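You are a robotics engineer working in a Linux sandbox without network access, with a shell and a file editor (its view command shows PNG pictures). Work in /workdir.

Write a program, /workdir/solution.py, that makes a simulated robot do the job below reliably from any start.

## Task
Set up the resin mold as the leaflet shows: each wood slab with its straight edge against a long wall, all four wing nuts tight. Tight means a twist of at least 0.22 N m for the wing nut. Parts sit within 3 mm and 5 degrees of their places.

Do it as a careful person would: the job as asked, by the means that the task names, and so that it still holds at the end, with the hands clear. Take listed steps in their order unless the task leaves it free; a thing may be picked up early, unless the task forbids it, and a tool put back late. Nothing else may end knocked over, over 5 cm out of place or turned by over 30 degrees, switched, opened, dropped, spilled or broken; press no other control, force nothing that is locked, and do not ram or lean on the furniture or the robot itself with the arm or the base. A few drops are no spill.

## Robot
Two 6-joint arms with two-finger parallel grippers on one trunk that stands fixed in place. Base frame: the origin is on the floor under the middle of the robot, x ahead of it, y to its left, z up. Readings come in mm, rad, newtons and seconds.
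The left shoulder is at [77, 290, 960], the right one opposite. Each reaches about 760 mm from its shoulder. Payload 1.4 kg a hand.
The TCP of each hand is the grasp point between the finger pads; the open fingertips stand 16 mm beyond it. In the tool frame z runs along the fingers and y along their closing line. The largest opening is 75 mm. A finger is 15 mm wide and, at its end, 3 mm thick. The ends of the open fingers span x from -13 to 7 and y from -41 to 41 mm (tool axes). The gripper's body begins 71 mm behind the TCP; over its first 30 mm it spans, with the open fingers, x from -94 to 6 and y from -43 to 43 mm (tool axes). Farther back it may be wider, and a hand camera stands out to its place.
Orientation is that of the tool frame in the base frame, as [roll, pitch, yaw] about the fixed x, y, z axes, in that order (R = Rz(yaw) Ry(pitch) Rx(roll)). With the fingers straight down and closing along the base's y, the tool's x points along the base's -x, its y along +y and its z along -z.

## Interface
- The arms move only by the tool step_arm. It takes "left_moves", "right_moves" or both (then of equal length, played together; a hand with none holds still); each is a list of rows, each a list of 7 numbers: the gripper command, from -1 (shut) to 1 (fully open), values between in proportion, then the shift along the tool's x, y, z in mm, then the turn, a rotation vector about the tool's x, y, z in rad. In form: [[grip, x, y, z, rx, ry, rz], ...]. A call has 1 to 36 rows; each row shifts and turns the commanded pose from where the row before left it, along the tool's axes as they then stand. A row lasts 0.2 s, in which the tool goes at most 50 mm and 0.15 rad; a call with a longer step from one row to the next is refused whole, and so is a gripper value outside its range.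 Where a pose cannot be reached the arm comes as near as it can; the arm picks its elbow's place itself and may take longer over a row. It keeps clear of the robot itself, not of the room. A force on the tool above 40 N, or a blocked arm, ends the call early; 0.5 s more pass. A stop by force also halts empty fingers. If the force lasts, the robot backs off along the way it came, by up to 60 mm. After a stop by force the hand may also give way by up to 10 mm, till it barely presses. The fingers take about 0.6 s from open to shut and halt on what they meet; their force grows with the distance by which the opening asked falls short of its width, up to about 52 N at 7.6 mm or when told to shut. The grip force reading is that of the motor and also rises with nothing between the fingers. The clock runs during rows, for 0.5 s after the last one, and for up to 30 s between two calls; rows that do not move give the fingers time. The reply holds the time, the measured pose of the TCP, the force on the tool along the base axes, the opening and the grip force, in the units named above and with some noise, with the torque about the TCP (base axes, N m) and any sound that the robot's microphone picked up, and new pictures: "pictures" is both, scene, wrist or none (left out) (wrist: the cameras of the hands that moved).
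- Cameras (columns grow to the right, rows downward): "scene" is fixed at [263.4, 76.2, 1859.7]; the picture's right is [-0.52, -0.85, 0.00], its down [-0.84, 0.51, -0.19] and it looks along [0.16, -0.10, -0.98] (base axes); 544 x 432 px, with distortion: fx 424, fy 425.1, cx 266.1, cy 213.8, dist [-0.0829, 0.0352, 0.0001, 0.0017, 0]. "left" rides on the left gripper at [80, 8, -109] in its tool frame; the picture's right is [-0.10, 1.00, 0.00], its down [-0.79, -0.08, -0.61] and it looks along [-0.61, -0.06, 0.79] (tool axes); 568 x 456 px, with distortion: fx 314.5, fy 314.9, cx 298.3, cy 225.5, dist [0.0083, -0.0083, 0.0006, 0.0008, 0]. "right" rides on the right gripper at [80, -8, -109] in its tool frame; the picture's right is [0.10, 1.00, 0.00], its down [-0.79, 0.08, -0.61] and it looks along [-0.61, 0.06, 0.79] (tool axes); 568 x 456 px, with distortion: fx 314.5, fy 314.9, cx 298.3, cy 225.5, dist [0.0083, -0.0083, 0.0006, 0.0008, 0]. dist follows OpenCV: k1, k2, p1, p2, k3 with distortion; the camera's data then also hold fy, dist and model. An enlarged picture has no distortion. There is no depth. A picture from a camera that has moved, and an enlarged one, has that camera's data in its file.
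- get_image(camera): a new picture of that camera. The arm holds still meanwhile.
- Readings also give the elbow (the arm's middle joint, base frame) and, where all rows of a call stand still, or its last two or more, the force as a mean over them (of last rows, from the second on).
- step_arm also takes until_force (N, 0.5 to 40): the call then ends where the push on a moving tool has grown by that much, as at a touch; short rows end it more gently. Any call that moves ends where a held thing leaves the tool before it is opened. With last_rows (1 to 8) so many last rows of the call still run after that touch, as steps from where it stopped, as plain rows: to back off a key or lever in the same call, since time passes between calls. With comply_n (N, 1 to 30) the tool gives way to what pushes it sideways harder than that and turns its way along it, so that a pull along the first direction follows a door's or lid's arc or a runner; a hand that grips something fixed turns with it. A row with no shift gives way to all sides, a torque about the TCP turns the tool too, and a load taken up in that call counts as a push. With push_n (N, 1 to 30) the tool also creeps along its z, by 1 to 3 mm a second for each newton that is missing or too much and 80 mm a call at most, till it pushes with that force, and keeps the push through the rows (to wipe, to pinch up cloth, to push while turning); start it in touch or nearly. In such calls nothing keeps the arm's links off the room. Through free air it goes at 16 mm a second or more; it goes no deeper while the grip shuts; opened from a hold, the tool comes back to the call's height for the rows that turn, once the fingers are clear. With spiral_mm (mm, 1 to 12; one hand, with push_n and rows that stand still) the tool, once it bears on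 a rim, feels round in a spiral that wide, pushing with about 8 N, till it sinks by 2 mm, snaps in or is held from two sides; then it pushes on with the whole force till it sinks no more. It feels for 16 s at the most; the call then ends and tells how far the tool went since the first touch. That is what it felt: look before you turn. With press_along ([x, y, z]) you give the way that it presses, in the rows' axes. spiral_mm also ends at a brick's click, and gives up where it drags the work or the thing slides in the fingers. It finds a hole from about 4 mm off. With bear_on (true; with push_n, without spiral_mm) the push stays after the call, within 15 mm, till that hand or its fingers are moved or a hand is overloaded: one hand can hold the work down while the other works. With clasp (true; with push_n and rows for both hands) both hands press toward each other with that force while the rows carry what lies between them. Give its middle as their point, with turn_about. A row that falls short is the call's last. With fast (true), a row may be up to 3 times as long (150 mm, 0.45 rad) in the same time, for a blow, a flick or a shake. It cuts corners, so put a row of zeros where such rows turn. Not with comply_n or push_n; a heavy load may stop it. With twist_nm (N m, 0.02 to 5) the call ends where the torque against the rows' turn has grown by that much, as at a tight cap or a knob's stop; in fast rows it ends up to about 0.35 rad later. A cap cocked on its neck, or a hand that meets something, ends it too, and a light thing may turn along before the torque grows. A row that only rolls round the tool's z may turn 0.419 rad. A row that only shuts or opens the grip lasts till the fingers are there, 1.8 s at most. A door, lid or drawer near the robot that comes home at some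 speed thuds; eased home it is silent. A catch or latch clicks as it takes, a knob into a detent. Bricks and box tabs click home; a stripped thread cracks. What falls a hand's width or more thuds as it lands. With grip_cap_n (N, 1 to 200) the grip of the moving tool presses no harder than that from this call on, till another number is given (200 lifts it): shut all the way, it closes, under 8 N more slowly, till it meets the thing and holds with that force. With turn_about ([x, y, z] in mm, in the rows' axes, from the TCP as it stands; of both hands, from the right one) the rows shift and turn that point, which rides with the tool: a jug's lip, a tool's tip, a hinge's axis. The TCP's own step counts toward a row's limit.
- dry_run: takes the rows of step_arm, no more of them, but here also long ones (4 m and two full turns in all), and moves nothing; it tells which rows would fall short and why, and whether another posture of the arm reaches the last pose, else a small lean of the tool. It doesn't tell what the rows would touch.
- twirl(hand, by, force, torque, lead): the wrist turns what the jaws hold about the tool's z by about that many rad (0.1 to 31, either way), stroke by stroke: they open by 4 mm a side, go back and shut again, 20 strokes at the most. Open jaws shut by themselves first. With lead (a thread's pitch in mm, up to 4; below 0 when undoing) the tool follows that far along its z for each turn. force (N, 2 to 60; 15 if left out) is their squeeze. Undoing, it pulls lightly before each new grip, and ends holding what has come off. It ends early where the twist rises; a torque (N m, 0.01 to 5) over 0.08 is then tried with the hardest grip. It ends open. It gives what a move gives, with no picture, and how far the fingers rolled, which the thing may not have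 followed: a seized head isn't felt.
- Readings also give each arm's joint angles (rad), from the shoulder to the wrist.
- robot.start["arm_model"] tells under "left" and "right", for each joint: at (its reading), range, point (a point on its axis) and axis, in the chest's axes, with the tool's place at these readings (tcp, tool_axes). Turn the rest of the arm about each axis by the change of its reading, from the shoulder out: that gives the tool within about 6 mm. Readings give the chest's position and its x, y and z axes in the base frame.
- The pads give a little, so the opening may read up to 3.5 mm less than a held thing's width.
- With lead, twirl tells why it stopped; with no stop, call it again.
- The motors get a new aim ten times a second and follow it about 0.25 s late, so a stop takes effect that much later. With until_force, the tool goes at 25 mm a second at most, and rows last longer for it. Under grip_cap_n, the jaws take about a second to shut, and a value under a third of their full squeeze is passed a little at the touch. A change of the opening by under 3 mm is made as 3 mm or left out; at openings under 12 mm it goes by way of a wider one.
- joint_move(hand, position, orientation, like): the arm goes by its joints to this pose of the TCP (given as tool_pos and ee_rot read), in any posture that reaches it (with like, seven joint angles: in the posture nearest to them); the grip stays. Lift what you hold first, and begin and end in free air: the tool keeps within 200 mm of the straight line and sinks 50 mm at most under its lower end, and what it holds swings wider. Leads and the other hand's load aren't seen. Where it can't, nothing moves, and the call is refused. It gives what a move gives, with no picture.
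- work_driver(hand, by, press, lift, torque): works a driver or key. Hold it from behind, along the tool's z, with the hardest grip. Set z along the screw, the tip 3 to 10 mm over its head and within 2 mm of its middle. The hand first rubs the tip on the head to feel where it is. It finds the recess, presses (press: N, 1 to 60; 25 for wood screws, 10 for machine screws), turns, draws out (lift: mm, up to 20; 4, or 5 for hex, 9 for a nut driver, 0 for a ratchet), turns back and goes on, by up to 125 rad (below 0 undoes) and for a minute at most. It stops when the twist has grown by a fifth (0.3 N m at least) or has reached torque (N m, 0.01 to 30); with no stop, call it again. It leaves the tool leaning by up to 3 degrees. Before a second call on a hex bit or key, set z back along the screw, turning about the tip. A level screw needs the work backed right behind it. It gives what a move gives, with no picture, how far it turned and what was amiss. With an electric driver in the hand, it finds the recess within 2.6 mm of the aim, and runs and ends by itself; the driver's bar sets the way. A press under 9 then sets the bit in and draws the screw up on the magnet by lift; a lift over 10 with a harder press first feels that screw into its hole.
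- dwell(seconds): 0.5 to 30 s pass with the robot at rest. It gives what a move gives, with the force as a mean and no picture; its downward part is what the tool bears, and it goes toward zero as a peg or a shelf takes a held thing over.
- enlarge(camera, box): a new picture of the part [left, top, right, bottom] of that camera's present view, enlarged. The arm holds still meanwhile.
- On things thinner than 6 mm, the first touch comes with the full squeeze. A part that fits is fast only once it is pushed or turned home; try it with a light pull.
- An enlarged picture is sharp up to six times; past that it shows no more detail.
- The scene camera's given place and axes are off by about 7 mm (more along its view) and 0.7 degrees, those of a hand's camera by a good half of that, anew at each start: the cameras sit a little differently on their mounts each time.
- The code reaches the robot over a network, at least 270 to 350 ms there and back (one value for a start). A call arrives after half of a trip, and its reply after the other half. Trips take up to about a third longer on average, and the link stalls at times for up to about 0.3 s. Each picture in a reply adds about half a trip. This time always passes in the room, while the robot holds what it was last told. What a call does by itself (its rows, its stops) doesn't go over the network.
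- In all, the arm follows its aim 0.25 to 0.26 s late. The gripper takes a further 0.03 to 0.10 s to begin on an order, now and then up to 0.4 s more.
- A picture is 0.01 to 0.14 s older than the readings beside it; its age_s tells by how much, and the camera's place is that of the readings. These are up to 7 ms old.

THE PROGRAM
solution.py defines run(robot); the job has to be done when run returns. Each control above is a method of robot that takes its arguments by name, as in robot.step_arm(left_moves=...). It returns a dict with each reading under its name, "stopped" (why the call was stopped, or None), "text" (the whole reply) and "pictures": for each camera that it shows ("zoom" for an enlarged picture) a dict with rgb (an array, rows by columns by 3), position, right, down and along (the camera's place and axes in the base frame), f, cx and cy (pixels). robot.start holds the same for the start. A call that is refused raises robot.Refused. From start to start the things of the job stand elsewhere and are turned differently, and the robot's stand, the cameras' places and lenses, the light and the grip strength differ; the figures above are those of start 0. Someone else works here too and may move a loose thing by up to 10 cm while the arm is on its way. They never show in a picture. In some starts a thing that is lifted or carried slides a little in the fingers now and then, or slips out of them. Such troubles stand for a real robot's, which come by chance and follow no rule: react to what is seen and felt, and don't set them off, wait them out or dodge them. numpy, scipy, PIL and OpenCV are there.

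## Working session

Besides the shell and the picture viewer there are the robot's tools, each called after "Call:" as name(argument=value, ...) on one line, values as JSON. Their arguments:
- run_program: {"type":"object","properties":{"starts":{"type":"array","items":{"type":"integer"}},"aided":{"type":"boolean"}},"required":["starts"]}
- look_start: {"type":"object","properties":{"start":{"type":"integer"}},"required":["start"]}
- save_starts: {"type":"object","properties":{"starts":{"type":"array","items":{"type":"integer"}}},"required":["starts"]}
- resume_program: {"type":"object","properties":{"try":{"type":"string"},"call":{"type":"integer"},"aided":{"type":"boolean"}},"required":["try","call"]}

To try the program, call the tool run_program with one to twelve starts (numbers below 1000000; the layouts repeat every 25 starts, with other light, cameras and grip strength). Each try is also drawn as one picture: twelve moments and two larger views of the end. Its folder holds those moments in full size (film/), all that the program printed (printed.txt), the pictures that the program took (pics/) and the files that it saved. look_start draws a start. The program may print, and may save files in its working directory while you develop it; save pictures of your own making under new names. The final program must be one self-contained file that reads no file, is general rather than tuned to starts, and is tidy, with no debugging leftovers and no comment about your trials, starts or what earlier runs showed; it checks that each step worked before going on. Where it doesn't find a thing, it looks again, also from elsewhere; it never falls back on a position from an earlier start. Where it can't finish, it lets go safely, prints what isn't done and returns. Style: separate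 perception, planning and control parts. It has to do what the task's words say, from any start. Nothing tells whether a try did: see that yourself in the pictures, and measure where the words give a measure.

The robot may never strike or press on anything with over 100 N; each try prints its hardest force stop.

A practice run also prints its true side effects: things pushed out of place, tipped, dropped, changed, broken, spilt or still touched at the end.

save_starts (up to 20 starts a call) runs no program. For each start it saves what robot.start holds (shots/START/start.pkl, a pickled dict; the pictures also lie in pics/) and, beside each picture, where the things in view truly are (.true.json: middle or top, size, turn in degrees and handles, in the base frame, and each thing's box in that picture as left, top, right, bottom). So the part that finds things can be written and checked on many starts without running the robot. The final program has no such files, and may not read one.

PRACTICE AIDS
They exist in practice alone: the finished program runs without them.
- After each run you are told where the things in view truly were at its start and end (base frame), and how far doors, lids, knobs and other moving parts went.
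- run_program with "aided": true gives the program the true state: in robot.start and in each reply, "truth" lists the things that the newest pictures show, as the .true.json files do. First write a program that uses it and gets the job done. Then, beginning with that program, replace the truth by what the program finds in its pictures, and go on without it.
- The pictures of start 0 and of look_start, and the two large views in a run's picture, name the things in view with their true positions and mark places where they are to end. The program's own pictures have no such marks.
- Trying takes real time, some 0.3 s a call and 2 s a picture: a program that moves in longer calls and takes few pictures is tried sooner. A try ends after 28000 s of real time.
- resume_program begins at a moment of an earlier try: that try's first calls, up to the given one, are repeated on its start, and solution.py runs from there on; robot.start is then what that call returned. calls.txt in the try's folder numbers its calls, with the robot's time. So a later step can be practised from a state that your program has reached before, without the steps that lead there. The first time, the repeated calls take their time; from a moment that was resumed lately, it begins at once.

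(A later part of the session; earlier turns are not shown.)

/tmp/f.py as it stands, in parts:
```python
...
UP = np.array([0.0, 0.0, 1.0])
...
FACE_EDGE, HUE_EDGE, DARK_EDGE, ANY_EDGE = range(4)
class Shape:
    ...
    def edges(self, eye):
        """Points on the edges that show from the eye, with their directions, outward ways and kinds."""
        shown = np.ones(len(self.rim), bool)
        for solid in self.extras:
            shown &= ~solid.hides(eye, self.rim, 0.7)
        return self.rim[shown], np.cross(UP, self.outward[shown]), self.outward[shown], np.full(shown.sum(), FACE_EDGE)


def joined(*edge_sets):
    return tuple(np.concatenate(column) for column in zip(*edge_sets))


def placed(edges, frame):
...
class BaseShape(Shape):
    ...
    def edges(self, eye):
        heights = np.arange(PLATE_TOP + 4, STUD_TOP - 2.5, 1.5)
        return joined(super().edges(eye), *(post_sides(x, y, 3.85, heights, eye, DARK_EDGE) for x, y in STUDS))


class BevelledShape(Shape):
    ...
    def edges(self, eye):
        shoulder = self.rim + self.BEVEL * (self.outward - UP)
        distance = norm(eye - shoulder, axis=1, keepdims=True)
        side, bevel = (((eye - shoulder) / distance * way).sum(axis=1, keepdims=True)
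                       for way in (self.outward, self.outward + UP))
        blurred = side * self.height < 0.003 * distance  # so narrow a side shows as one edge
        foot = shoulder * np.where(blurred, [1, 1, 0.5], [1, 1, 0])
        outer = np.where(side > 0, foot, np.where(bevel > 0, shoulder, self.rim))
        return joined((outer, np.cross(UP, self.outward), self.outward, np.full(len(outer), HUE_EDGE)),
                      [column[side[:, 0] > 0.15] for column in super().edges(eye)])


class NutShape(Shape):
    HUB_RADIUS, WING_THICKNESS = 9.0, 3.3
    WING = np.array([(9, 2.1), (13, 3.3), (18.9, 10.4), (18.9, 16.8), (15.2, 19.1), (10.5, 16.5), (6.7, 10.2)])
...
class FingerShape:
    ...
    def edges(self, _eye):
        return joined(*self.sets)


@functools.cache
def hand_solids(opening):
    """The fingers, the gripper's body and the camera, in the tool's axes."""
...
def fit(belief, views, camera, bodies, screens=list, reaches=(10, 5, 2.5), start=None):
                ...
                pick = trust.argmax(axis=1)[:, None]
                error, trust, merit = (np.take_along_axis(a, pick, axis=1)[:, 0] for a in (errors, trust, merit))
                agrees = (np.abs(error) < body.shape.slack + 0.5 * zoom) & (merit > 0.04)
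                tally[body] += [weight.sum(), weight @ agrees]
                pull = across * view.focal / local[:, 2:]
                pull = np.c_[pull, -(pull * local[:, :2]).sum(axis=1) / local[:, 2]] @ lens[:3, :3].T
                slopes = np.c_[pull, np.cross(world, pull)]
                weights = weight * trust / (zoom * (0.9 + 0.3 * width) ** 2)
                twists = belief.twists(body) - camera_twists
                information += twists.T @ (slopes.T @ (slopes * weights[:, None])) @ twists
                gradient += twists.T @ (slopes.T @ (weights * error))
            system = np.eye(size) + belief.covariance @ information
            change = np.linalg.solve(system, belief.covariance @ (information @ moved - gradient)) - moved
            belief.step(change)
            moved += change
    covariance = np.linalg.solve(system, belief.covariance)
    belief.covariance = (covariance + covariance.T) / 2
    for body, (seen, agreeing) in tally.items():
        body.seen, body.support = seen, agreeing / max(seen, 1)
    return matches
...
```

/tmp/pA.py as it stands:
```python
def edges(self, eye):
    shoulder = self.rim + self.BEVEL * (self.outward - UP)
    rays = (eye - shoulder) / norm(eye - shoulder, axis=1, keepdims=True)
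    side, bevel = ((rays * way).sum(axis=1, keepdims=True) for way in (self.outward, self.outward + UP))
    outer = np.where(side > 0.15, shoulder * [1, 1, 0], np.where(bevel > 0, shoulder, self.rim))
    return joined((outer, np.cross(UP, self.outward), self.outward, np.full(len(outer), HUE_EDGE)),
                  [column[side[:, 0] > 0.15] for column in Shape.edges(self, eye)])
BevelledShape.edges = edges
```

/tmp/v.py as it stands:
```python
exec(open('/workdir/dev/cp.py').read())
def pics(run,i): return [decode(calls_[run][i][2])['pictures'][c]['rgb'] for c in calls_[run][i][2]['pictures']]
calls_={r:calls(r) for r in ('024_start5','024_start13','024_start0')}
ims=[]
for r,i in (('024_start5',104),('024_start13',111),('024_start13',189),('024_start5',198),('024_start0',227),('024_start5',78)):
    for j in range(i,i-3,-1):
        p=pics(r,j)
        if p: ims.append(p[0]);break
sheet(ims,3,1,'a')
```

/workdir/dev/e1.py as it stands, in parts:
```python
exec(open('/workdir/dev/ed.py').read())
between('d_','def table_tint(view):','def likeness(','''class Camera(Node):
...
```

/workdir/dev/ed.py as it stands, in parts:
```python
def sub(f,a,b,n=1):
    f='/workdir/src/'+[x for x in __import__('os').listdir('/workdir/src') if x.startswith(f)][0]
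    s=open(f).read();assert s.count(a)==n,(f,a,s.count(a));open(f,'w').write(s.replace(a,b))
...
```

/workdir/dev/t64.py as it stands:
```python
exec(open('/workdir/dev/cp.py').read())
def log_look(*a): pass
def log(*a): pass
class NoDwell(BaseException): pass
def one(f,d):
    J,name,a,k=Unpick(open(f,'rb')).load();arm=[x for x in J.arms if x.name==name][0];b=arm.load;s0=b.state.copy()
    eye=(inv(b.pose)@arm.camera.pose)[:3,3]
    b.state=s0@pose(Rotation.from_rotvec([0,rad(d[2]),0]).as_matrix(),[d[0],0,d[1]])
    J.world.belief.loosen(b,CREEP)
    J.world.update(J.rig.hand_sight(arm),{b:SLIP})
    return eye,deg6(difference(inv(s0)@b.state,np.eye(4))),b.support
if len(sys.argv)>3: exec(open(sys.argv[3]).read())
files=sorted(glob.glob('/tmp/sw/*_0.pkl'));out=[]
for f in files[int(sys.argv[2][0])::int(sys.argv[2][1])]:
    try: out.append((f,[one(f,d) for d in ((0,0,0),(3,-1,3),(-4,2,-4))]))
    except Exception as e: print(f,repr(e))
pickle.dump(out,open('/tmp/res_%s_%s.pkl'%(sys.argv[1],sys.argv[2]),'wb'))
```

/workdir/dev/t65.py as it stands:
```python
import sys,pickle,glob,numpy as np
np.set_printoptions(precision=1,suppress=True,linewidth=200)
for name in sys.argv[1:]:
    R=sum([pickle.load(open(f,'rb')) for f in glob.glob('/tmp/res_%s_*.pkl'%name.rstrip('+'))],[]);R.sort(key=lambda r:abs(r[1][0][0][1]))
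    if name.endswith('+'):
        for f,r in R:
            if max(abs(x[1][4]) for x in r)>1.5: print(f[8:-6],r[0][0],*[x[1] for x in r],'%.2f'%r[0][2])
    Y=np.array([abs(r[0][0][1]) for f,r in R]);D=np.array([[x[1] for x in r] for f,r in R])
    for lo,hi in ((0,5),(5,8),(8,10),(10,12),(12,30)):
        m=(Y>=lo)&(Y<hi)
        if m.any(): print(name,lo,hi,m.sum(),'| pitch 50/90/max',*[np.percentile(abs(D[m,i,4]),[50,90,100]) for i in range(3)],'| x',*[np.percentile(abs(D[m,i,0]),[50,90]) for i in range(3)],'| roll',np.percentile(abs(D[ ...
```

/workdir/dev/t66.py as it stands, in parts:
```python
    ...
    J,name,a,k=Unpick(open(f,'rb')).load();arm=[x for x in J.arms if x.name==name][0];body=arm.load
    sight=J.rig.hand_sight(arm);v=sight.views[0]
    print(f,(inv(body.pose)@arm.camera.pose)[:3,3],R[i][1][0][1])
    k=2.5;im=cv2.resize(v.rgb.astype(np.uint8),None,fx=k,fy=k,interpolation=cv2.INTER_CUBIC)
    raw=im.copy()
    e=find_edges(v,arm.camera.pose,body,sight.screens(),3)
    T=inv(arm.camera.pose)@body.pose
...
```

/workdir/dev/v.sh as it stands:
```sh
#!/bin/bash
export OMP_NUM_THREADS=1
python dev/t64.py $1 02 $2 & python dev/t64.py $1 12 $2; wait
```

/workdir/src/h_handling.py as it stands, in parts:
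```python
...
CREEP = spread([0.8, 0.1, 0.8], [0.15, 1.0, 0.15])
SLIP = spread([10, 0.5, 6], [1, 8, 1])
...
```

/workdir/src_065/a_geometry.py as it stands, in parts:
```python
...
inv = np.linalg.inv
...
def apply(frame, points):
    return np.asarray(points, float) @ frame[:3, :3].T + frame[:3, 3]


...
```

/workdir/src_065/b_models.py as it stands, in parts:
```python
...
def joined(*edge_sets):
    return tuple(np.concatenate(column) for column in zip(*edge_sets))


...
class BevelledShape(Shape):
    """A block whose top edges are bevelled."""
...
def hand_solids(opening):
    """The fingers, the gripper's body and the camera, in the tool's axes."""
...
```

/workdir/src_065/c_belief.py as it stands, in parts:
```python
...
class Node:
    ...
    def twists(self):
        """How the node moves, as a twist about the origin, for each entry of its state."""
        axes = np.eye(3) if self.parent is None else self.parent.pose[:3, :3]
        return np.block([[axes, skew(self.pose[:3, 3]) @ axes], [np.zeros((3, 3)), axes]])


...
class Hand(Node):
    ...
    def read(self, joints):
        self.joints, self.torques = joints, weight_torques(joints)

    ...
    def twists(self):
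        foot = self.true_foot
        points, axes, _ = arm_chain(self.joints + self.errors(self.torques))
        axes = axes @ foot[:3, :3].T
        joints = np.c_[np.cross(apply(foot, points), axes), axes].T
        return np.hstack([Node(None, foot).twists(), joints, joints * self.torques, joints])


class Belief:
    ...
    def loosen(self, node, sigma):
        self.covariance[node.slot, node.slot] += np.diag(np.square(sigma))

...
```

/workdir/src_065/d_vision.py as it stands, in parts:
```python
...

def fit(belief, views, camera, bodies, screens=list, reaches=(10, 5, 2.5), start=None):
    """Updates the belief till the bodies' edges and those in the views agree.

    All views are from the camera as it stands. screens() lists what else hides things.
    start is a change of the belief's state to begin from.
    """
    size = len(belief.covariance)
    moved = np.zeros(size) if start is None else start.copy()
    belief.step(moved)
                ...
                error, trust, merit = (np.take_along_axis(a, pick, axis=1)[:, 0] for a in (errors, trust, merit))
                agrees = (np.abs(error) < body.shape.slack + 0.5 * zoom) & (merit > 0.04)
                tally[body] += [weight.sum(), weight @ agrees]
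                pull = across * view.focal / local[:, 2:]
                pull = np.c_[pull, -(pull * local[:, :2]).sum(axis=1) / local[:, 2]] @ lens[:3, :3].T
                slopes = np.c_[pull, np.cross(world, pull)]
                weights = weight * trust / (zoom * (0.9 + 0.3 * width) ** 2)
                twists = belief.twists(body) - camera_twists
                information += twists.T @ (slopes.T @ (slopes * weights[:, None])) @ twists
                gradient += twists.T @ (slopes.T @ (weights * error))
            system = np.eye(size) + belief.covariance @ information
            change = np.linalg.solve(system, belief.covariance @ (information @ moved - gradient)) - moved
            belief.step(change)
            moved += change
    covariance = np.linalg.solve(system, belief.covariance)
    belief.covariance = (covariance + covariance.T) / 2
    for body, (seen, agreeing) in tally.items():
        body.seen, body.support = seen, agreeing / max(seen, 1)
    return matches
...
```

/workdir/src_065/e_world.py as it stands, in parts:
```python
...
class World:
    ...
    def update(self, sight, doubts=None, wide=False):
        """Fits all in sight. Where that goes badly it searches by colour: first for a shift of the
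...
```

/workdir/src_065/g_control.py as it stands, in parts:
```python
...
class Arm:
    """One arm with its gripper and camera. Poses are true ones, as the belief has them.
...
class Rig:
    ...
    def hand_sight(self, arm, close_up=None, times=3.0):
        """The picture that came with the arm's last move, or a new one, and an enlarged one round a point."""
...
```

```bash
cd /workdir; cat src/i_job.py; sed -n 1,140p src/e_world.py
```

```text
# ======================================================================================
# The job
# ======================================================================================
SLAB_GAP = 14.0  # room for a finger between a slab and its wall
ENTRY = {LONG_WALL: STUD_TOP - PLATE_TOP, SHORT_WALL: WALL_HEIGHT, WALNUT: WALL_HEIGHT, MAPLE: WALL_HEIGHT,
         BAR: STUD_TOP - PLATE_TOP - WALL_HEIGHT, NUT: STUD_TOP - BAR_TOP}
MOST_TRIES = 12


class Job(Handler):
    """The leaflet's steps in their order."""

    def __init__(self, robot):
        super().__init__(robot)
        self.home, self.done, self.trouble = None, 0, None

    def steps(self):
        yield "finding the parts", self.explore
        yield "the near long wall", functools.partial(self.mount, LONG_WALL, NEAR_WALL)
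        yield "the far long wall", functools.partial(self.mount, LONG_WALL, FAR_WALL)
        for place in SHORT_WALL_PLACES:
            yield "a short wall", functools.partial(self.mount, SHORT_WALL, place)
        for shape, place in SLAB_PLACES.items():
            yield f"the {shape.name}", functools.partial(self.mount, shape, slid(place, 0, SLAB_GAP, 0))
            yield f"the {shape.name} against its wall", functools.partial(self.close_gap, shape)
        for place in BAR_PLACES:
            yield "a clamp bar", functools.partial(self.mount, BAR, place)
        for place in NUT_PLACES:
            yield "a wing nut", functools.partial(self.fasten, place)
        yield "putting the mold back", lambda: self.move_base(self.home, 26)

    def explore(self):
        sight = self.survey()
        if self.base.parent is None:
            self.search(BASE)
        if self.base.parent is None:
            raise Mishap("the base was not found")
        self.calibrate()
        self.world.find_outline(sight)
        self.world.find_leaflet(sight)
        self.home = self.base.pose

    # ---- making room ----
    def berth(self):
        """Where the base is to be while parts are fitted."""
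        berth = near_berth(self.world, self.base.pose[1, 3])
        return self.base.pose if berth is None else berth

    def move_base(self, goal, slack=14.0):
        """Slides the base to within slack mm of the goal, once nothing lies in its way."""
        for _ in range(8):
            if apart(goal, self.base.pose) < slack:
                return
            if self.world.lost():
                self.survey()
            zone = swept_zone(self.base.pose, goal)
            in_the_way = in_zone(self.world, zone)
            if in_the_way:
                self.carry_off(in_the_way, zone)
            else:
                self.tow(goal, 0.43 * slack)
        raise Mishap("the base did not get to its place")

    def carry_off(self, bodies, zone):
        plan = self.pick(bodies, [], [zone])
        if plan is not None:
            self.set_down(plan.arm, plan.place)

    def make_way(self, body):
        """Does something about a part that no hand can take: moves what is too near it, or pulls it nearer."""
        world, zone = self.world, surround(body.shape, body.pose, 45)
        for other in in_zone(world, zone):
            if (other is not body and holds(self.arms, Relief(world, [other]), body.pose, grasps(body.shape))
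                    and plan_transfer(world, self.arms, other, [], [zone])):
                return self.carry_off([other], zone)
        boxed_in = holds(self.arms, Relief(world, world.group(self.base)), body.pose, grasps(body.shape))
        berth = plan_retreat(world, self.arms, body) if boxed_in else None
        return self.rake(body) if berth is None else self.tow(berth)

    # ---- the steps ----
    def pick(self, bodies, goals, zones, arms=None):
        """Takes the part that is best carried toward a goal and returns the plan; else makes way and returns None."""
        plans = [plan_transfer(self.world, self.arms, body, goals, zones, arms) for body in bodies]
        plan = cheapest([(plan.cost, plan) for plan in plans if plan])
        if plan is not None:
            log('plan', plan.body.shape.name, plan.arm.name, plan.final, plan.cost, plan.body.pose[:2, 3], plan.place[:2, 3])
            plan.grasp.cost += 2  # if it fails, others come first
            self.take(plan.arm, plan.body, plan.grasp)
            plan.grasp.cost -= 2
        elif any(holds(self.arms, Relief(self.world), body.pose, grasps(body.shape)) for body in bodies):
            raise Mishap(f"there is no room to put the {bodies[0].shape.name} down")
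        else:
            self.make_way(min(bodies, key=lambda body: body.pose[0, 3]))
        return plan

    def locate(self, shape):
        """Looks for what is lost; all over for a part that fell, and for one of this shape if no other is at hand."""
        world = self.world
        if world.lost():
            self.survey()
        for kind in KIT:
            if any(body.fallen or (kind is shape and not world.loose(shape)) for body in world.lost(kind)):
                self.search(kind)
        if not world.loose(shape):
            raise Mishap(f"no loose {shape.name} was found")

    def stand_up(self, body, zone):
        """Does the next thing that gets a lying part back on its underside."""
        nut, giver = body.shape.kind is NUT, self.arms[int(body.pose[1, 3] < 0)]
        goals = tipped_up(self.world, body, [zone]) if nut else meeting_poses(self.world, giver, body.shape)
        plan = self.pick([body], goals, [zone], None if nut else [giver])
        if plan is not None:
            finish = self.set_down if not plan.final else self.tip_up if nut else self.hand_over
            finish(plan.arm, plan.place)

    def fetch(self, shape, places, arms=None):
        """Gets a part into a hand that can bring it to one of the places on the base; returns the plan and which."""
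        for _ in range(8):
            self.locate(shape)
            zone, goals = swept_zone(self.base.pose, self.berth()), [self.base.pose @ place for place in places]
            on_the_mold = in_zone(self.world, surround(BASE, self.base.pose, -4))
            upright = [body for body in self.world.loose(shape) if body.shape is shape]
            if on_the_mold:
                self.carry_off(on_the_mold, zone)
            elif not upright:
                self.stand_up(self.world.loose(shape)[0], zone)
            elif (plan := self.pick(upright, goals, [zone], arms)) is not None:
                if plan.final:
                    return plan, next(place for place, goal in zip(places, goals) if goal is plan.place)
                self.set_down(plan.arm, plan.place)
        raise Mishap(f"no way was found to bring a {shape.name}")

    def mount(self, shape, place):
        if self.world.mounted(LONG_WALL) and norm(difference(self.berth(), self.base.pose) * [1, 0, 0, 0, 0, 100]) > 40:
            self.move_base(self.berth())
        plan, local = self.fetch(shape, [place @ flat(0, 0, 0, turn) for turn in np.arange(0, 6, shape.period)])
        self.insert(plan.arm, local, ENTRY[shape])
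        self.leave_mounted(plan.arm, local, release_opening(plan.grasp))

    def close_gap(self, shape):
        slab, x = self.world.mounted(shape)[0], 0.0
        for _ in range(4):
            self.nudge(slab, x)
            off = self.offset(slab, SLAB_PLACES[shape])
            if off[1] + abs(off[5]) * shape.length / 2 < 1.6:
                return
            x = 40 * np.sign(off[5]) * (abs(off[5]) > 0.004)
        raise Mishap(f"the {shape.name} does not lie against its wall")

    def fasten(self, place):
        """Puts a nut on the stud unless one is there, and turns it till it is tight."""
        if screwing_strain(self.arms, self.base.pose) > 1.3:
            self.move_base(screwing_berth(self.world, self.arms))
        stud = self.base.pose @ place
        arm = min(self.arms, key=lambda arm: plan_strokes(arm.hand, stud)[0])
        middle = plan_strokes(arm.hand, stud)[1]
        nut = next((nut for nut in self.world.mounted(NUT) if norm(self.offset(nut, place)[:2]) < 20), None)
        if nut is None:
            nut = self.start_nut(arm, place, middle + np.pi / 2)
        else:
            arm.order = ROUND_WINGS
            self.go_over(arm, self.round_hub(nut, middle), 30)
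            self.watch_nut(arm, nut)
            if nut.support < 0.5:
                self.world.lose(nut)
                raise Mishap("the nut is no longer on its stud")
            self.lower(arm, self.round_hub(nut, self.along_wings(nut, middle)), NUT.top + 5)
        self.screw(arm, nut, middle)
        self.let_go(arm, ROUND_WINGS)
        self.rise(arm)
        self.watch_nut(arm, nut)
        if self.offset(nut, place)[2] > 2.5:
            raise Mishap("the nut is not down on its bar")

    def start_nut(self, arm, place, yaw):
        """Brings a nut onto the stud's tip, with the tool at this yaw, and keeps hold of it."""
        nut = self.fetch(NUT, [place @ flat(0, 0, 0, yaw + turn) for turn in (0, np.pi)], [arm])[0].body
        local = place @ flat(0, 0, 0, yaw + yaw_of(pose(DOWN) @ nut.state))
        self.insert(arm, local, ENTRY[NUT])
        on_tip = raised(local, self.offset(nut, local)[2])
        self.world.attach(nut, self.base, on_tip, spread([0.2, 0.2, 0.7], [0.3, 0.3, 3]))
        arm.load = None
        return nut

    def persist(self, step):
        """Tries a step till it works; tells whether it did."""
        for attempt in range(MOST_TRIES):
            try:
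                if attempt:
                    self.free_hands()
                step()
                return True
            except Exception as trouble:  # whatever it was, the next try begins from free hands
                self.trouble = trouble
                log('MISHAP', trouble if isinstance(trouble, Mishap) else traceback.format_exc())
        return False

    def withdraw(self):
        self.free_hands()
        for arm in self.arms:
            self.park(arm)

    def work(self):
        steps = list(self.steps())
        while self.done < len(steps):
            checkpoint(self, '%02d' % self.done); log('STEP', self.done, steps[self.done][0])
            if not self.persist(steps[self.done][1]):
                print(f"Not done, as {self.trouble}:", ", ".join(name for name, _ in steps[self.done:]))
                break
            self.done += 1
        if not self.persist(self.withdraw):
            print(f"Not done, as {self.trouble}: drawing the hands back")


def run(robot):
    Job(robot).work()
# ======================================================================================
# Perception: the map of the table and the parts
# ======================================================================================
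TABLE_HEIGHT, TABLE_SPREAD = 740.0, 25.0  # a work table's usual height, till the cameras tell
WORK_AREA = np.array([[150.0, -750.0], [900.0, 850.0]])


def on_plane(shift, turn_deg):
    """The spread of a thing that lies on a level face."""
    return spread([shift, shift, 0.05], [0.03, 0.03, turn_deg])


class Sight:
    """Pictures from one place of a camera, with what hides things in them."""

    def __init__(self, camera, views, screens):
        self.camera, self.views, self.screens = camera, views, screens
        self.table = camera.table_tint(views[0])


class Relief:
    """How high things stand on the table, as a grid. Zones are outlines to keep free."""
    STEP = 2.0

    def __init__(self, world, but=(), zones=()):
        self.level, self.grown = world.level, {}
        layers = [(outline, self.level + 5) for outline in zones]
        solids = [(frame, solid) for frame, steps, _ in world.furniture() for solid in steps]
        for body in world.resting():
            if body not in but:
                solids += [(body.pose, solid) for solid in body.shape.extras]
                corners = apply(body.pose, at_height(body.shape.footprint, body.shape.height))
                layers.append((corners, corners[:, 2].max()))
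        for frame, solid in solids:
            corners = apply(frame, solid.corners)
            layers.append((cv2.convexHull(corners[:, :2].astype(np.float32))[:, 0], corners[:, 2].max()))
        self.heights = np.full(self.cells(WORK_AREA[1])[::-1], self.level, np.float32)
        self.last = self.cells(WORK_AREA[1]) - 1
        for outline, top in sorted(layers, key=lambda layer: layer[1]):
            cv2.fillPoly(self.heights, [self.cells(outline)], float(top))

    def cells(self, points):
        return ((points[..., :2] - WORK_AREA[0]) / self.STEP).round().astype(np.int32)

    def clearance(self, points, margin):
        """How high the points are over everything within the margin to their sides."""
        if margin not in self.grown:
            size = 2 * round(margin / self.STEP) + 1
            self.grown[margin] = cv2.dilate(self.heights, cv2.getStructuringElement(cv2.MORPH_ELLIPSE, (size, size)))
        columns, rows = np.clip(self.cells(points), 0, self.last).T
        return (points[:, 2] - self.grown[margin][rows, columns]).min()

    def resting(self, shape, x, y, yaw):
        """The pose against the table in which a part at this place comes to rest on what lies under it."""
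        xs, slopes = np.linspace(-0.48, 0.48, 41) * shape.length, np.linspace(-0.3, 0.3, 61) * (shape.kind is not NUT)
        cells = np.clip(self.cells(apply(flat(x, y, 0, yaw), np.outer(xs, [1, 0, 0]))), 0, self.last)
        profile = ndimage.grey_opening(self.heights[cells[:, 1], cells[:, 0]], 3) - self.level
        heights = (profile - np.outer(slopes, xs)).max(axis=1)
        best = np.argmin(heights + np.abs(slopes))
        return flat(x, y, heights[best], yaw) @ pose(rot_y(-np.arctan(slopes[best])))


class World:
    """Where the table and the parts are believed to be."""

    def __init__(self):
        self.belief = Belief()
        self.table = self.belief.add(Node(None, flat(0, 0, TABLE_HEIGHT)), spread([0, 0, TABLE_SPREAD], 0))
        self.bodies = [self.belief.add(Body(shape, None, np.eye(4)), np.zeros(6))
                       for shape, count in KIT.items() for _ in range(count)]
        self.base = self.bodies[0]
        self.outline, self.leaflet = None, None

    @property
    def level(self):
        return self.table.pose[2, 3]

    def known(self, shape=None):
        return [body for body in self.bodies if body.parent is not None and shape in (None, body.shape.kind)]

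    def lost(self, shape=None):
        return [body for body in self.bodies if body.parent is None and shape in (None, body.shape)]

    def loose(self, shape=None):
        return [body for body in self.known(shape) if body.parent is self.table and body is not self.base]

    def mounted(self, shape=None):
        return [body for body in self.known(shape) if body.parent is self.base]

    def resting(self):
        return [body for body in self.known() if not isinstance(body.parent, Hand)]

    def attach(self, body, parent, local, sigma):
        body.parent, body.state = parent, local
        self.belief.forget(body, sigma)

    def perch(self, body, place, shift, turn_deg):
        """Puts a body at a place against the table; if that is off its top, height and tilt are unsure."""
        loft = spread([0, 0, 4], [8, 8, 0]) * (abs(place[2, 3]) > 3)
        self.attach(body, self.table, place, on_plane(shift, turn_deg) + loft)

    def lay(self, body, frame, shift=3.0, turn_deg=2.0):
        self.attach(body, self.table, flat(frame[0, 3], frame[1, 3], 0, yaw_of(frame)), on_plane(shift, turn_deg))

    def lose(self, body, fallen=False):
        self.attach(body, None, np.eye(4), np.zeros(6))
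        body.shape, body.fallen = body.shape.kind, body.fallen or fallen

    def blockers(self, sight, but):
        return sight.screens() + [(body.pose, body.shape.solids, 1.0) for body in self.known() if body is not but]

    def in_sight(self, sight):
        lens, view, out = inv(sight.camera.pose), sight.views[0], []
        for body in self.known():
            local = apply(lens @ body.pose, body.shape.rim[::8])
            if (view.shows(view.project(local)) & (local[:, 2] > 30)).any():
                out.append(body)
        return out

    def refine(self, sight, reaches=(8, 4, 2.5), start=None, extra=()):
        """Fits everything in sight to the pictures."""
        for body in self.bodies:
            body.seen, body.support = 0.0, 0.0
        return fit(self.belief, sight.views, sight.camera, self.in_sight(sight) + list(extra), sight.screens,
                   reaches, start)

    def group(self, body):
        """The body and what is mounted on it."""
        return [body] + [other for other in self.known() if other.parent is body]

    def agreement(self, bodies=None):
        """How much edge of the bodies the last fit saw, and the share of it that agreed."""
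        bodies = bodies or self.bodies
        seen = sum(body.seen for body in bodies)
        return seen, sum(body.seen * body.support for body in bodies) / max(seen, 1)

    def confirms(self, body, least=0.6):
        return self.agreement(self.group(body))[1] > least

    def update(self, sight, doubts=None, wide=False):
```

```bash
cd /workdir; grep -n "def screens" -A10 src/g_control.py; grep -n "class Solid" -A45 src/a_geometry.py
```

```text
160:    def screens(self):
161-        """What of the hand hides things from its camera."""
162-        return [(self.pose, hand_solids(round(self.opening)), 1.5 if self.fingers_seen else 7.0)]
163-
164-    def calibrate_camera(self, sight):
165-        """Finds where the camera sits, from the open fingertips in its picture."""
166-        belief = self.rig.world.belief
167-        before = belief.save()
168-        tips = [Body(FingerShape(side), self.hand, pose(position=(0, side * self.opening / 2, 0))) for side in (-1, 1)]
169-        fit(belief, sight.views, self.camera, tips, reaches=(20, 12, 6, 3, 2.5))
170-        self.fingers_seen = min(tip.support for tip in tips) > 0.85
148:class Solid:
149-    """The convex hull of some points."""
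150-
151-    def __init__(self, corners):
152-        self.corners = np.asarray(corners, float)
153-        planes = np.unique(ConvexHull(self.corners).equations.round(4), axis=0)
154-        self.normals, self.offsets = planes[:, :3], planes[:, 3]
155-
156-    def points(self, step):
157-        """Points at about this step on the edges and across the faces."""
158-        lines = [np.linspace(*self.corners[pair], int(norm(np.diff(self.corners[pair], axis=0)) / step) + 2)
159-                 for pair in map(list, {tuple(sorted(pair)) for face in ConvexHull(self.corners).simplices
160-                                        for pair in itertools.combinations(face, 2)})]
161-        return np.unique(np.vstack(lines).round(1), axis=0)
162-
163-    def distance(self, points):
164-        """About how far the points are outside; negative inside."""
165-        return (points @ self.normals.T + self.offsets).max(axis=-1)
166-
167-    def hides(self, eye, points, margin):
168-        """Whether the solid, grown by the margin, lies between the eye and each point."""
169-        start = self.normals @ eye + self.offsets - margin
170-        rate = (points - eye) @ self.normals.T
171-        crossing = -start / np.where(np.abs(rate) < 1e-9, 1e-9, rate)
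172-        enter = np.where(rate < 0, crossing, 0).max(axis=1)
173-        leave = np.where(rate >= 0, crossing, 1).min(axis=1)
174-        return enter < np.minimum(leave, 1)
175-
176-
177-def clearance(solids, points):
178-    return min((solid.distance(points).min() for solid in solids), default=np.inf)
179-
```

```bash
cd /workdir; cat > /tmp/swell.py <<'EOF'
import inspect
_src = open('/workdir/src/d_vision.py').read()
_src = _src[_src.index('def fit('):_src.index('# ====', _src.index('def fit('))]
_src = _src.replace("""                information += twists.T @ (slopes.T @ (slopes * weights[:, None])) @ twists
                gradient += twists.T @ (slopes.T @ (weights * error))
""", """                swell = getattr(body.shape, 'swell', 0) * view.focal[0] / local[:, 2]
                shared = weights * swell
                weighted = slopes * weights[:, None] - np.outer(shared, shared @ slopes) / (1 + shared @ swell)
                information += twists.T @ (weighted.T @ slopes) @ twists
                gradient += twists.T @ (weighted.T @ error)
""")
exec(_src)
BevelledShape.swell = 0.4
EOF
cat > /tmp/scr.py <<'EOF'
def screens(self):
    return [(self.pose, hand_solids(round(self.opening) + (5 if self.load is not None else 0)), 1.5 if self.fingers_seen else 7.0)]
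Arm.screens = screens
EOF
cat /tmp/swell.py /tmp/scr.py > /tmp/pE.py
dev/v.sh D /tmp/swell.py; dev/v.sh F /tmp/scr.py; dev/v.sh E /tmp/pE.py; python dev/t65.py D F E
```

```text
D 0 5 18 | pitch 50/90/max [0.3 0.4 0.4] [1.6 2.5 3.2] [1.9 3.1 3.5] | x [0.3 0.9] [2.8 3.1] [4.4 4.7] | roll [0. 0.] sup 0.98
D 5 8 65 | pitch 50/90/max [0.2 0.8 1.2] [1.6 2.9 3.9] [1.9 3.2 6.3] | x [0.3 0.9] [2.9 3.2] [4.2 4.7] | roll [0.  0.2] sup 0.97
D 8 10 36 | pitch 50/90/max [0.2 0.5 1.3] [1.7 2.3 3.3] [2.4 3.4 4.4] | x [0.1 0.6] [2.8 3.3] [4.  4.3] | roll [0.  0.1] sup 0.97
D 10 12 21 | pitch 50/90/max [0.1 0.4 0.5] [1.6 2.  3. ] [2.3 2.9 3.1] | x [0.2 1. ] [2.7 3. ] [4.  4.3] | roll [0.  0.1] sup 0.98
D 12 30 11 | pitch 50/90/max [0.1 0.3 0.3] [2.  2.4 2.7] [2.4 2.8 2.9] | x [0.2 0.4] [2.7 3. ] [4. 4.] | roll [0.  0.1] sup 0.99
F 0 5 18 | pitch 50/90/max [0.2 0.5 0.6] [1.  1.4 1.8] [1.4 2.2 2.3] | x [0.4 1.1] [2.6 3.1] [4.  4.4] | roll [0. 0.] sup 0.97
F 5 8 65 | pitch 50/90/max [0.2 0.6 2.7] [1.2 1.9 4.9] [1.7 2.  4.1] | x [0.3 1.2] [2.9 3.4] [4.1 4.5] | roll [0.1 0.3] sup 0.97
F 8 10 36 | pitch 50/90/max [0.3 1.  2.1] [1.4 2.5 3.6] [2.1 3.6 4. ] | x [0.1 0.6] [3.  3.6] [4.  4.4] | roll [0.4 0.7] sup 0.98
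F 10 12 21 | pitch 50/90/max [0.2 1.8 2.2] [1.3 2.5 3.8] [2.1 4.2 4.6] | x [0.4 1.1] [2.7 3.7] [4.2 4.8] | roll [0.4 1.1] sup 0.98
F 12 30 11 | pitch 50/90/max [0.3 3.5 4.8] [2.1 3.1 3.8] [2.5 6.9 7.1] | x [0.3 0.5] [2.4 3. ] [3.9 4.2] | roll [0.2 1.9] sup 0.98
E 0 5 18 | pitch 50/90/max [0.3 0.5 0.6] [1.1 1.8 2.4] [1.8 2.9 3.3] | x [0.3 0.9] [2.6 3.1] [4.2 4.6] | roll [0. 0.] sup 0.96
E 5 8 65 | pitch 50/90/max [0.2 0.8 2.5] [1.4 2.2 4. ] [1.6 2.8 4.1] | x [0.2 0.8] [2.9 3.3] [4.2 4.6] | roll [0.  0.2] sup 0.96
E 8 10 36 | pitch 50/90/max [0.2 0.5 0.6] [1.5 2.3 2.5] [2.1 3.3 3.6] | x [0.1 0.6] [2.9 3.3] [4.  4.5] | roll [0.  0.1] sup 0.96
E 10 12 21 | pitch 50/90/max [0.2 0.5 0.8] [1.7 2.3 2.4] [1.8 2.8 3.6] | x [0.2 1. ] [2.6 3.1] [4.2 4.5] | roll [0.  0.1] sup 0.96
E 12 30 11 | pitch 50/90/max [0.1 0.5 1. ] [1.8 2.4 3.4] [2.4 2.8 3. ] | x [0.2 0.5] [2.3 3.1] [4. 4.] | roll [0.1 0.1] sup 0.97
```

```bash
cd /workdir; cat > /tmp/ends.py <<'EOF'
_edges = BevelledShape.edges
def edges2(self, eye):
    e = _edges(self, eye)
    ends = [c[np.abs(e[2][:, 0]) > 0.5] for c in e]
    return joined(e, ends, ends, ends)
BevelledShape.edges = edges2
EOF
cat /tmp/swell.py /tmp/pA.py > /tmp/pG.py; cat /tmp/pG.py /tmp/scr.py > /tmp/pH.py; cat /tmp/pH.py /tmp/ends.py > /tmp/pI.py; cat /tmp/pE.py /tmp/ends.py > /tmp/pJ.py
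for v in G H I J; do dev/v.sh $v /tmp/p$v.py; done; python dev/t65.py G H I J
```

```text
G 0 5 18 | pitch 50/90/max [0.3 0.5 0.5] [1.7 2.5 3.2] [1.9 3.4 3.9] | x [0.3 0.8] [3.  3.2] [4.4 4.7] | roll [0. 0.] sup 0.98
G 5 8 65 | pitch 50/90/max [0.2 0.6 1.3] [1.8 2.7 3.8] [1.9 3.1 6.3] | x [0.2 1. ] [3.  3.3] [4.2 4.7] | roll [0.  0.1] sup 0.98
G 8 10 36 | pitch 50/90/max [0.3 0.7 2.4] [2.2 2.8 3.2] [2.6 3.3 4.8] | x [0.1 0.4] [3.  3.5] [4.  4.4] | roll [0.1 0.2] sup 0.98
G 10 12 21 | pitch 50/90/max [0.3 0.6 1.7] [2.8 4.1 8.6] [2.8 3.8 6.5] | x [0.2 0.8] [3.  3.3] [4.  4.4] | roll [0.1 0.3] sup 0.93
G 12 30 11 | pitch 50/90/max [0.3 0.5 1.7] [2.  2.7 2.7] [2.3 2.8 4.8] | x [0.1 0.5] [3. 3.] [4. 4.] | roll [0.1 0.1] sup 0.97
H 0 5 18 | pitch 50/90/max [0.4 0.5 0.6] [1.2 1.8 2.4] [1.8 2.9 3.3] | x [0.3 0.8] [2.9 3.1] [4.2 4.6] | roll [0. 0.] sup 0.97
H 5 8 65 | pitch 50/90/max [0.3 0.8 2.3] [1.6 2.5 3.9] [1.5 3.  4.1] | x [0.2 1.1] [3.  3.6] [4.1 4.6] | roll [0.  0.1] sup 0.96
H 8 10 36 | pitch 50/90/max [0.4 0.8 1.1] [2.2 2.8 3.3] [2.4 3.6 4.5] | x [0.2 0.5] [3.3 3.6] [4.  4.6] | roll [0.1 0.2] sup 0.97
H 10 12 21 | pitch 50/90/max [0.4 2.4 3.5] [2.2 2.8 3.6] [2.1 4.1 4.7] | x [0.4 2.1] [3.1 3.6] [4.4 4.6] | roll [0.2 0.5] sup 0.95
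H 12 30 11 | pitch 50/90/max [0.3 0.4 0.5] [1.8 2.5 3.7] [2.4 3.  4. ] | x [0.3 0.9] [3.  3.1] [4. 4.] | roll [0.1 0.1] sup 0.97
I 0 5 18 | pitch 50/90/max [0.3 0.5 0.6] [1.4 2.6 3.6] [1.4 2.6 2.9] | x [0.4 1.2] [2.7 3.3] [4.1 4.5] | roll [0.  0.1] sup 0.97
I 5 8 65 | pitch 50/90/max [0.3 0.8 1.5] [ 1.7  2.7 15.8] [1.5 3.4 8. ] | x [0.3 1.1] [3.  3.8] [4.2 4.8] | roll [0.  0.1] sup 0.97
I 8 10 36 | pitch 50/90/max [0.4 0.8 1.1] [2.  3.1 9.8] [2.  3.6 3.9] | x [0.2 0.6] [3.2 3.6] [3.8 4.6] | roll [0.1 0.2] sup 0.97
I 10 12 21 | pitch 50/90/max [0.3 0.6 0.8] [ 2.5  3.8 16.7] [1.9 5.  9.2] | x [0.2 0.9] [3.2 4.5] [4.4 4.9] | roll [0.1 0.3] sup 0.93
I 12 30 11 | pitch 50/90/max [0.3 0.4 0.6] [2.1 2.7 3.8] [2.3 4.  8.4] | x [0.3 0.9] [2.6 3.2] [4.  4.3] | roll [0.1 0.1] sup 0.97
J 0 5 18 | pitch 50/90/max [0.2 0.4 0.6] [1.1 1.8 3. ] [1.9 2.9 3.3] | x [0.5 1.4] [2.6 3. ] [4.1 4.5] | roll [0.  0.1] sup 0.97
J 5 8 65 | pitch 50/90/max [0.2 0.8 1.5] [1.4 2.2 4.1] [1.6 3.  8. ] | x [0.3 1.1] [2.6 3.4] [4.2 4.8] | roll [0.  0.2] sup 0.97
J 8 10 36 | pitch 50/90/max [0.2 0.5 0.6] [1.5 2.3 2.5] [ 2.   3.4 18.6] | x [0.1 0.6] [2.6 3.3] [4.1 4.5] | roll [0.  0.1] sup 0.96
J 10 12 21 | pitch 50/90/max [0.2 0.6 0.9] [1.4 2.3 3.1] [1.7 2.9 5. ] | x [0.2 1.1] [2.6 3.1] [4.3 4.8] | roll [0.  0.1] sup 0.96
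J 12 30 11 | pitch 50/90/max [0.2 0.5 1.1] [1.8 3.  3.4] [2.4 3.  5.7] | x [0.2 0.5] [2.1 3.1] [4.  4.4] | roll [0.1 0.1] sup 0.98
```

```bash
cd /workdir; cp dev/t64.py dev/t64_old.py; python - <<'EOF'
s=open('/workdir/dev/t64.py').read()
s=s.replace("""    J.world.belief.loosen(b,CREEP)
    J.world.update(J.rig.hand_sight(arm),{b:SLIP})
""","""    sight=J.rig.hand_sight(arm)
    for _ in range(3):
        J.world.belief.loosen(b,CREEP)
        J.world.update(sight,{b:SLIP})
""").replace("((0,0,0),(3,-1,3),(-4,2,-4))","((0,0,0),(0,5,0),(0,2,4))")
open('/workdir/dev/t64.py','w').write(s)
s=open('/workdir/dev/t65.py').read()
s=s.replace("'| x',*[np.percentile(abs(D[m,i,0]),[50,90]) for i in range(3)]","'| x',*[np.percentile(abs(D[m,i,0]),[90]) for i in range(3)],'| z',*[np.percentile(abs(D[m,i,2]),[50,90]) for i in range(3)]")
open('/workdir/dev/t65.py','w').write(s)
EOF
cat /tmp/swell.py > /tmp/pK.py; echo "BevelledShape.swell = 0.15" >> /tmp/pK.py
dev/v.sh base; dev/v.sh D /tmp/swell.py;  dev/v.sh E /tmp/pE.py; python dev/t65.py base D E
```

```text
base 0 5 18 | pitch 50/90/max [0.2 0.6 0.7] [0.6 2.5 5. ] [0.3 1.4 2.2] | x [1.1] [1.7] [1.5] | z [0.6 1.2] [0.6 2.1] [0.7 1.4] | roll [0. 0.] sup 0.99
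base 5 8 65 | pitch 50/90/max [0.3 0.7 3. ] [1.1 1.9 2.6] [0.5 1.7 4.4] | x [1.2] [1.5] [1.7] | z [0.5 1.2] [1.3 2.8] [0.7 1.4] | roll [0.1 0.4] sup 0.98
base 8 10 36 | pitch 50/90/max [0.2 1.3 2. ] [0.5 2.6 3.4] [1.  2.3 6.5] | x [0.7] [0.8] [1.1] | z [0.6 1.5] [2.9 3.5] [0.8 1.5] | roll [0.4 1.1] sup 0.98
base 10 12 21 | pitch 50/90/max [0.3 2.1 3.1] [0.5 4.3 4.4] [1.3 2.2 3.2] | x [1.2] [1.2] [1.5] | z [0.6 2.3] [2.9 3.1] [0.8 1.5] | roll [0.5 1.3] sup 0.98
base 12 30 11 | pitch 50/90/max [0.3 4.1 4.3] [0.9 5.8 6.2] [1.9 2.9 3.1] | x [0.9] [1.6] [0.9] | z [0.5 2.8] [1.9 3.3] [1.2 1.8] | roll [0.3 2.4] sup 1.00
D 0 5 18 | pitch 50/90/max [0.2 0.5 0.7] [1.4 2.1 3.4] [1.3 1.9 2.3] | x [1.] [1.2] [1.] | z [0.3 0.8] [4.2 4.4] [1.4 1.7] | roll [0. 0.] sup 0.98
D 5 8 65 | pitch 50/90/max [0.3 0.8 2.1] [1.  1.3 5.1] [1.3 2.2 3.7] | x [1.3] [1.1] [1.6] | z [0.3 1. ] [4.2 4.4] [1.2 1.9] | roll [0.  0.3] sup 0.98
D 8 10 36 | pitch 50/90/max [0.3 0.6 1.3] [0.7 1.3 1.5] [1.4 2.1 2.5] | x [0.8] [0.9] [1.6] | z [0.2 0.4] [4.1 4.3] [1.6 1.8] | roll [0.1 0.2] sup 0.97
D 10 12 21 | pitch 50/90/max [0.2 0.5 0.6] [0.4 0.8 1. ] [1.7 2.3 2.6] | x [1.1] [1.] [1.2] | z [0.2 0.4] [4.  4.1] [1.6 1.7] | roll [0.1 0.2] sup 0.98
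D 12 30 11 | pitch 50/90/max [0.1 0.3 0.9] [0.6 0.8 1.5] [2.2 3.1 5.8] | x [0.4] [0.7] [0.3] | z [0.2 0.4] [3.9 4. ] [1.5 1.8] | roll [0.1 0.2] sup 0.99
E 0 5 18 | pitch 50/90/max [0.3 0.6 0.6] [1.3 2.1 3.4] [0.5 1.4 1.6] | x [0.9] [1.4] [1.3] | z [0.3 0.7] [4.3 4.5] [0.7 1.6] | roll [0. 0.] sup 0.97
E 5 8 65 | pitch 50/90/max [0.3 0.8 1.3] [1.  2.  2.4] [0.9 1.7 3.7] | x [1.] [1.3] [1.5] | z [0.2 0.9] [4.2 4.4] [1.3 1.7] | roll [0.1 0.3] sup 0.96
E 8 10 36 | pitch 50/90/max [0.3 0.6 1. ] [0.8 1.7 3. ] [1.2 1.8 2.4] | x [0.7] [1.4] [1.1] | z [0.2 0.6] [3.9 4.3] [1.5 1.8] | roll [0.1 0.2] sup 0.96
E 10 12 21 | pitch 50/90/max [0.3 0.7 1. ] [0.5 1.6 1.8] [1.4 2.1 2.6] | x [1.1] [1.2] [1.4] | z [0.2 0.7] [3.8 4. ] [1.4 1.8] | roll [0.1 0.2] sup 0.96
E 12 30 11 | pitch 50/90/max [0.1 0.4 0.9] [0.4 0.7 1. ] [1.9 2.3 2.5] | x [0.8] [0.8] [0.8] | z [0.2 0.8] [3.8 4. ] [1.5 1.7] | roll [0.1 0.2] sup 0.97
```

```bash
cd /workdir; sed "s/getattr(body.shape, 'swell', 0)/SW(body, lens)/" /tmp/swell.py > /tmp/pO.py; cat >> /tmp/pO.py <<'EOF'
def SW(body, lens):
    if not isinstance(body.shape, BevelledShape): return 0
    eye = apply(inv(body.pose), lens[:3, 3])
    return np.clip(0.2 * (abs(eye[1]) - 7.5), 0, 0.5)
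EOF
cat /tmp/pO.py /tmp/scr.py > /tmp/pP.py
dev/v.sh O /tmp/pO.py;  dev/v.sh P /tmp/pP.py; python dev/t65.py O P; grep -h -A12 "plan short wall" runs/06[58]*/printed.txt | grep held | awk '{print $4}' | sort -n | (head -5; echo ...; tail -5)
```

```text
O 0 5 18 | pitch 50/90/max [0.2 0.6 0.7] [0.6 2.5 5. ] [0.3 1.4 2.2] | x [1.1] [1.7] [1.5] | z [0.6 1.2] [0.6 2.1] [0.7 1.4] | roll [0. 0.] sup 0.99
O 5 8 65 | pitch 50/90/max [0.3 0.7 3. ] [1.1 1.9 2.6] [0.5 1.7 4.4] | x [1.2] [1.5] [1.7] | z [0.5 1.2] [1.3 2.8] [0.7 1.4] | roll [0.1 0.4] sup 0.98
O 8 10 36 | pitch 50/90/max [0.2 0.6 1.3] [0.6 1.4 3.1] [1.1 1.7 6.5] | x [0.7] [0.9] [1.2] | z [0.2 0.6] [3.  3.7] [1.1 1.7] | roll [0.1 0.4] sup 0.98
O 10 12 21 | pitch 50/90/max [0.2 0.6 3.8] [0.5 0.8 8. ] [1.5 2.3 2.7] | x [1.1] [1.] [1.2] | z [0.1 0.4] [4.  4.2] [1.6 1.7] | roll [0.1 0.2] sup 0.99
O 12 30 11 | pitch 50/90/max [0.1 0.3 0.7] [0.5 0.8 1.4] [2.4 3.  5.8] | x [0.4] [0.7] [0.4] | z [0.1 0.3] [4.1 4.2] [1.5 1.8] | roll [0.1 0.1] sup 0.99
P 0 5 18 | pitch 50/90/max [0.2 0.6 0.7] [0.2 0.6 0.8] [0.2 0.6 1.2] | x [1.1] [1.5] [1.2] | z [0.5 1.2] [0.5 1.3] [0.7 1.3] | roll [0.  0.1] sup 0.97
P 5 8 65 | pitch 50/90/max [0.3 0.8 3.1] [0.6 1.1 1.8] [0.5 1.1 4. ] | x [1.3] [1.5] [1.6] | z [0.5 1.3] [0.8 2.6] [0.6 1.4] | roll [0.1 0.4] sup 0.97
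P 8 10 36 | pitch 50/90/max [0.3 0.7 1.2] [1.  1.7 3.2] [0.9 1.5 2.2] | x [0.8] [1.4] [1.] | z [0.2 0.7] [2.2 3. ] [0.9 1.5] | roll [0.2 0.4] sup 0.96
P 10 12 21 | pitch 50/90/max [0.3 0.5 1. ] [0.5 1.8 2.5] [1.4 2.1 2.7] | x [1.1] [1.2] [1.6] | z [0.2 0.6] [3.7 3.9] [1.3 1.8] | roll [0.1 0.2] sup 0.96
P 12 30 11 | pitch 50/90/max [0.1 0.4 0.9] [0.3 0.7 1.1] [1.8 2.4 2.7] | x [0.7] [0.8] [0.5] | z [0.2 0.8] [3.9 4.1] [1.6 1.7] | roll [0.1 0.1] sup 0.97
...
```

```bash
cd /workdir; cp -r src src_068; python - <<'EOF'
exec(open('/workdir/dev/ed.py').read())
sub('b', '''        return self.rim[shown], np.cross(UP, self.outward[shown]), self.outward[shown], np.full(shown.sum(), FACE_EDGE)

''', '''        return self.rim[shown], np.cross(UP, self.outward[shown]), self.outward[shown], np.full(shown.sum(), FACE_EDGE)

    def swell(self, _eye):
        """By about how many mm all its edges together may show too far out or in."""
        return 0.0

''')
sub('b', '''                      [column[side[:, 0] > 0.15] for column in super().edges(eye)])
''', '''                      [column[side[:, 0] > 0.15] for column in super().edges(eye)])

    def swell(self, eye):
        return np.clip(0.2 * (abs(eye[1]) - self.width / 2) - 0.3, 0, 0.5)  # a side that only just shows looks grey
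''')
sub('b', '''        return joined(*self.sets)
''', '''        return joined(*self.sets)

    def swell(self, _eye):
        return 0.0
''')
sub('d', '''                twists = belief.twists(body) - camera_twists
                information += twists.T @ (slopes.T @ (slopes * weights[:, None])) @ twists
                gradient += twists.T @ (slopes.T @ (weights * error))
''', '''                swell = body.shape.swell(apply(inv(body.pose), lens[:3, 3])) * view.focal[0] / local[:, 2]
                shared = weights * swell
                weighted = slopes * weights[:, None] - np.outer(shared, shared @ slopes) / (1 + shared @ swell)
                twists = belief.twists(body) - camera_twists
                information += twists.T @ (weighted.T @ slopes) @ twists
                gradient += twists.T @ (weighted.T @ error)
''')
EOF
cp dev/t64_old.py dev/t64b.py; python dev/mk.py dbg.py full.py; dev/v.sh Q; python dev/t65.py Q; python dev/final.py /tmp/f.py
```

```text
Q 0 5 18 | pitch 50/90/max [0.2 0.6 0.7] [0.6 2.5 5. ] [0.3 1.4 2.2] | x [1.1] [1.7] [1.5] | z [0.6 1.2] [0.6 2.1] [0.7 1.4] | roll [0. 0.] sup 0.99
Q 5 8 65 | pitch 50/90/max [0.3 0.7 3. ] [1.1 1.9 2.6] [0.5 1.7 4.4] | x [1.2] [1.5] [1.7] | z [0.5 1.2] [1.3 2.8] [0.7 1.4] | roll [0.1 0.4] sup 0.98
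Q 8 10 36 | pitch 50/90/max [0.2 0.6 1.3] [0.6 1.4 3.1] [1.1 1.7 6.5] | x [0.7] [0.9] [1.2] | z [0.2 0.6] [3.  3.7] [1.1 1.7] | roll [0.1 0.4] sup 0.98
Q 10 12 21 | pitch 50/90/max [0.2 0.6 3.8] [0.5 0.8 8. ] [1.5 2.3 2.7] | x [1.1] [1.] [1.2] | z [0.1 0.4] [4.  4.2] [1.6 1.7] | roll [0.1 0.2] sup 0.99
Q 12 30 11 | pitch 50/90/max [0.1 0.3 0.7] [0.5 0.8 1.4] [2.4 3.  5.8] | x [0.4] [0.7] [0.4] | z [0.1 0.3] [4.1 4.2] [1.5 1.8] | roll [0.1 0.1] sup 0.99
unused run
unused local swell _eye
unused local edges _eye
unused local swell _eye
unused top set()
undefined set()
2808 lines
```

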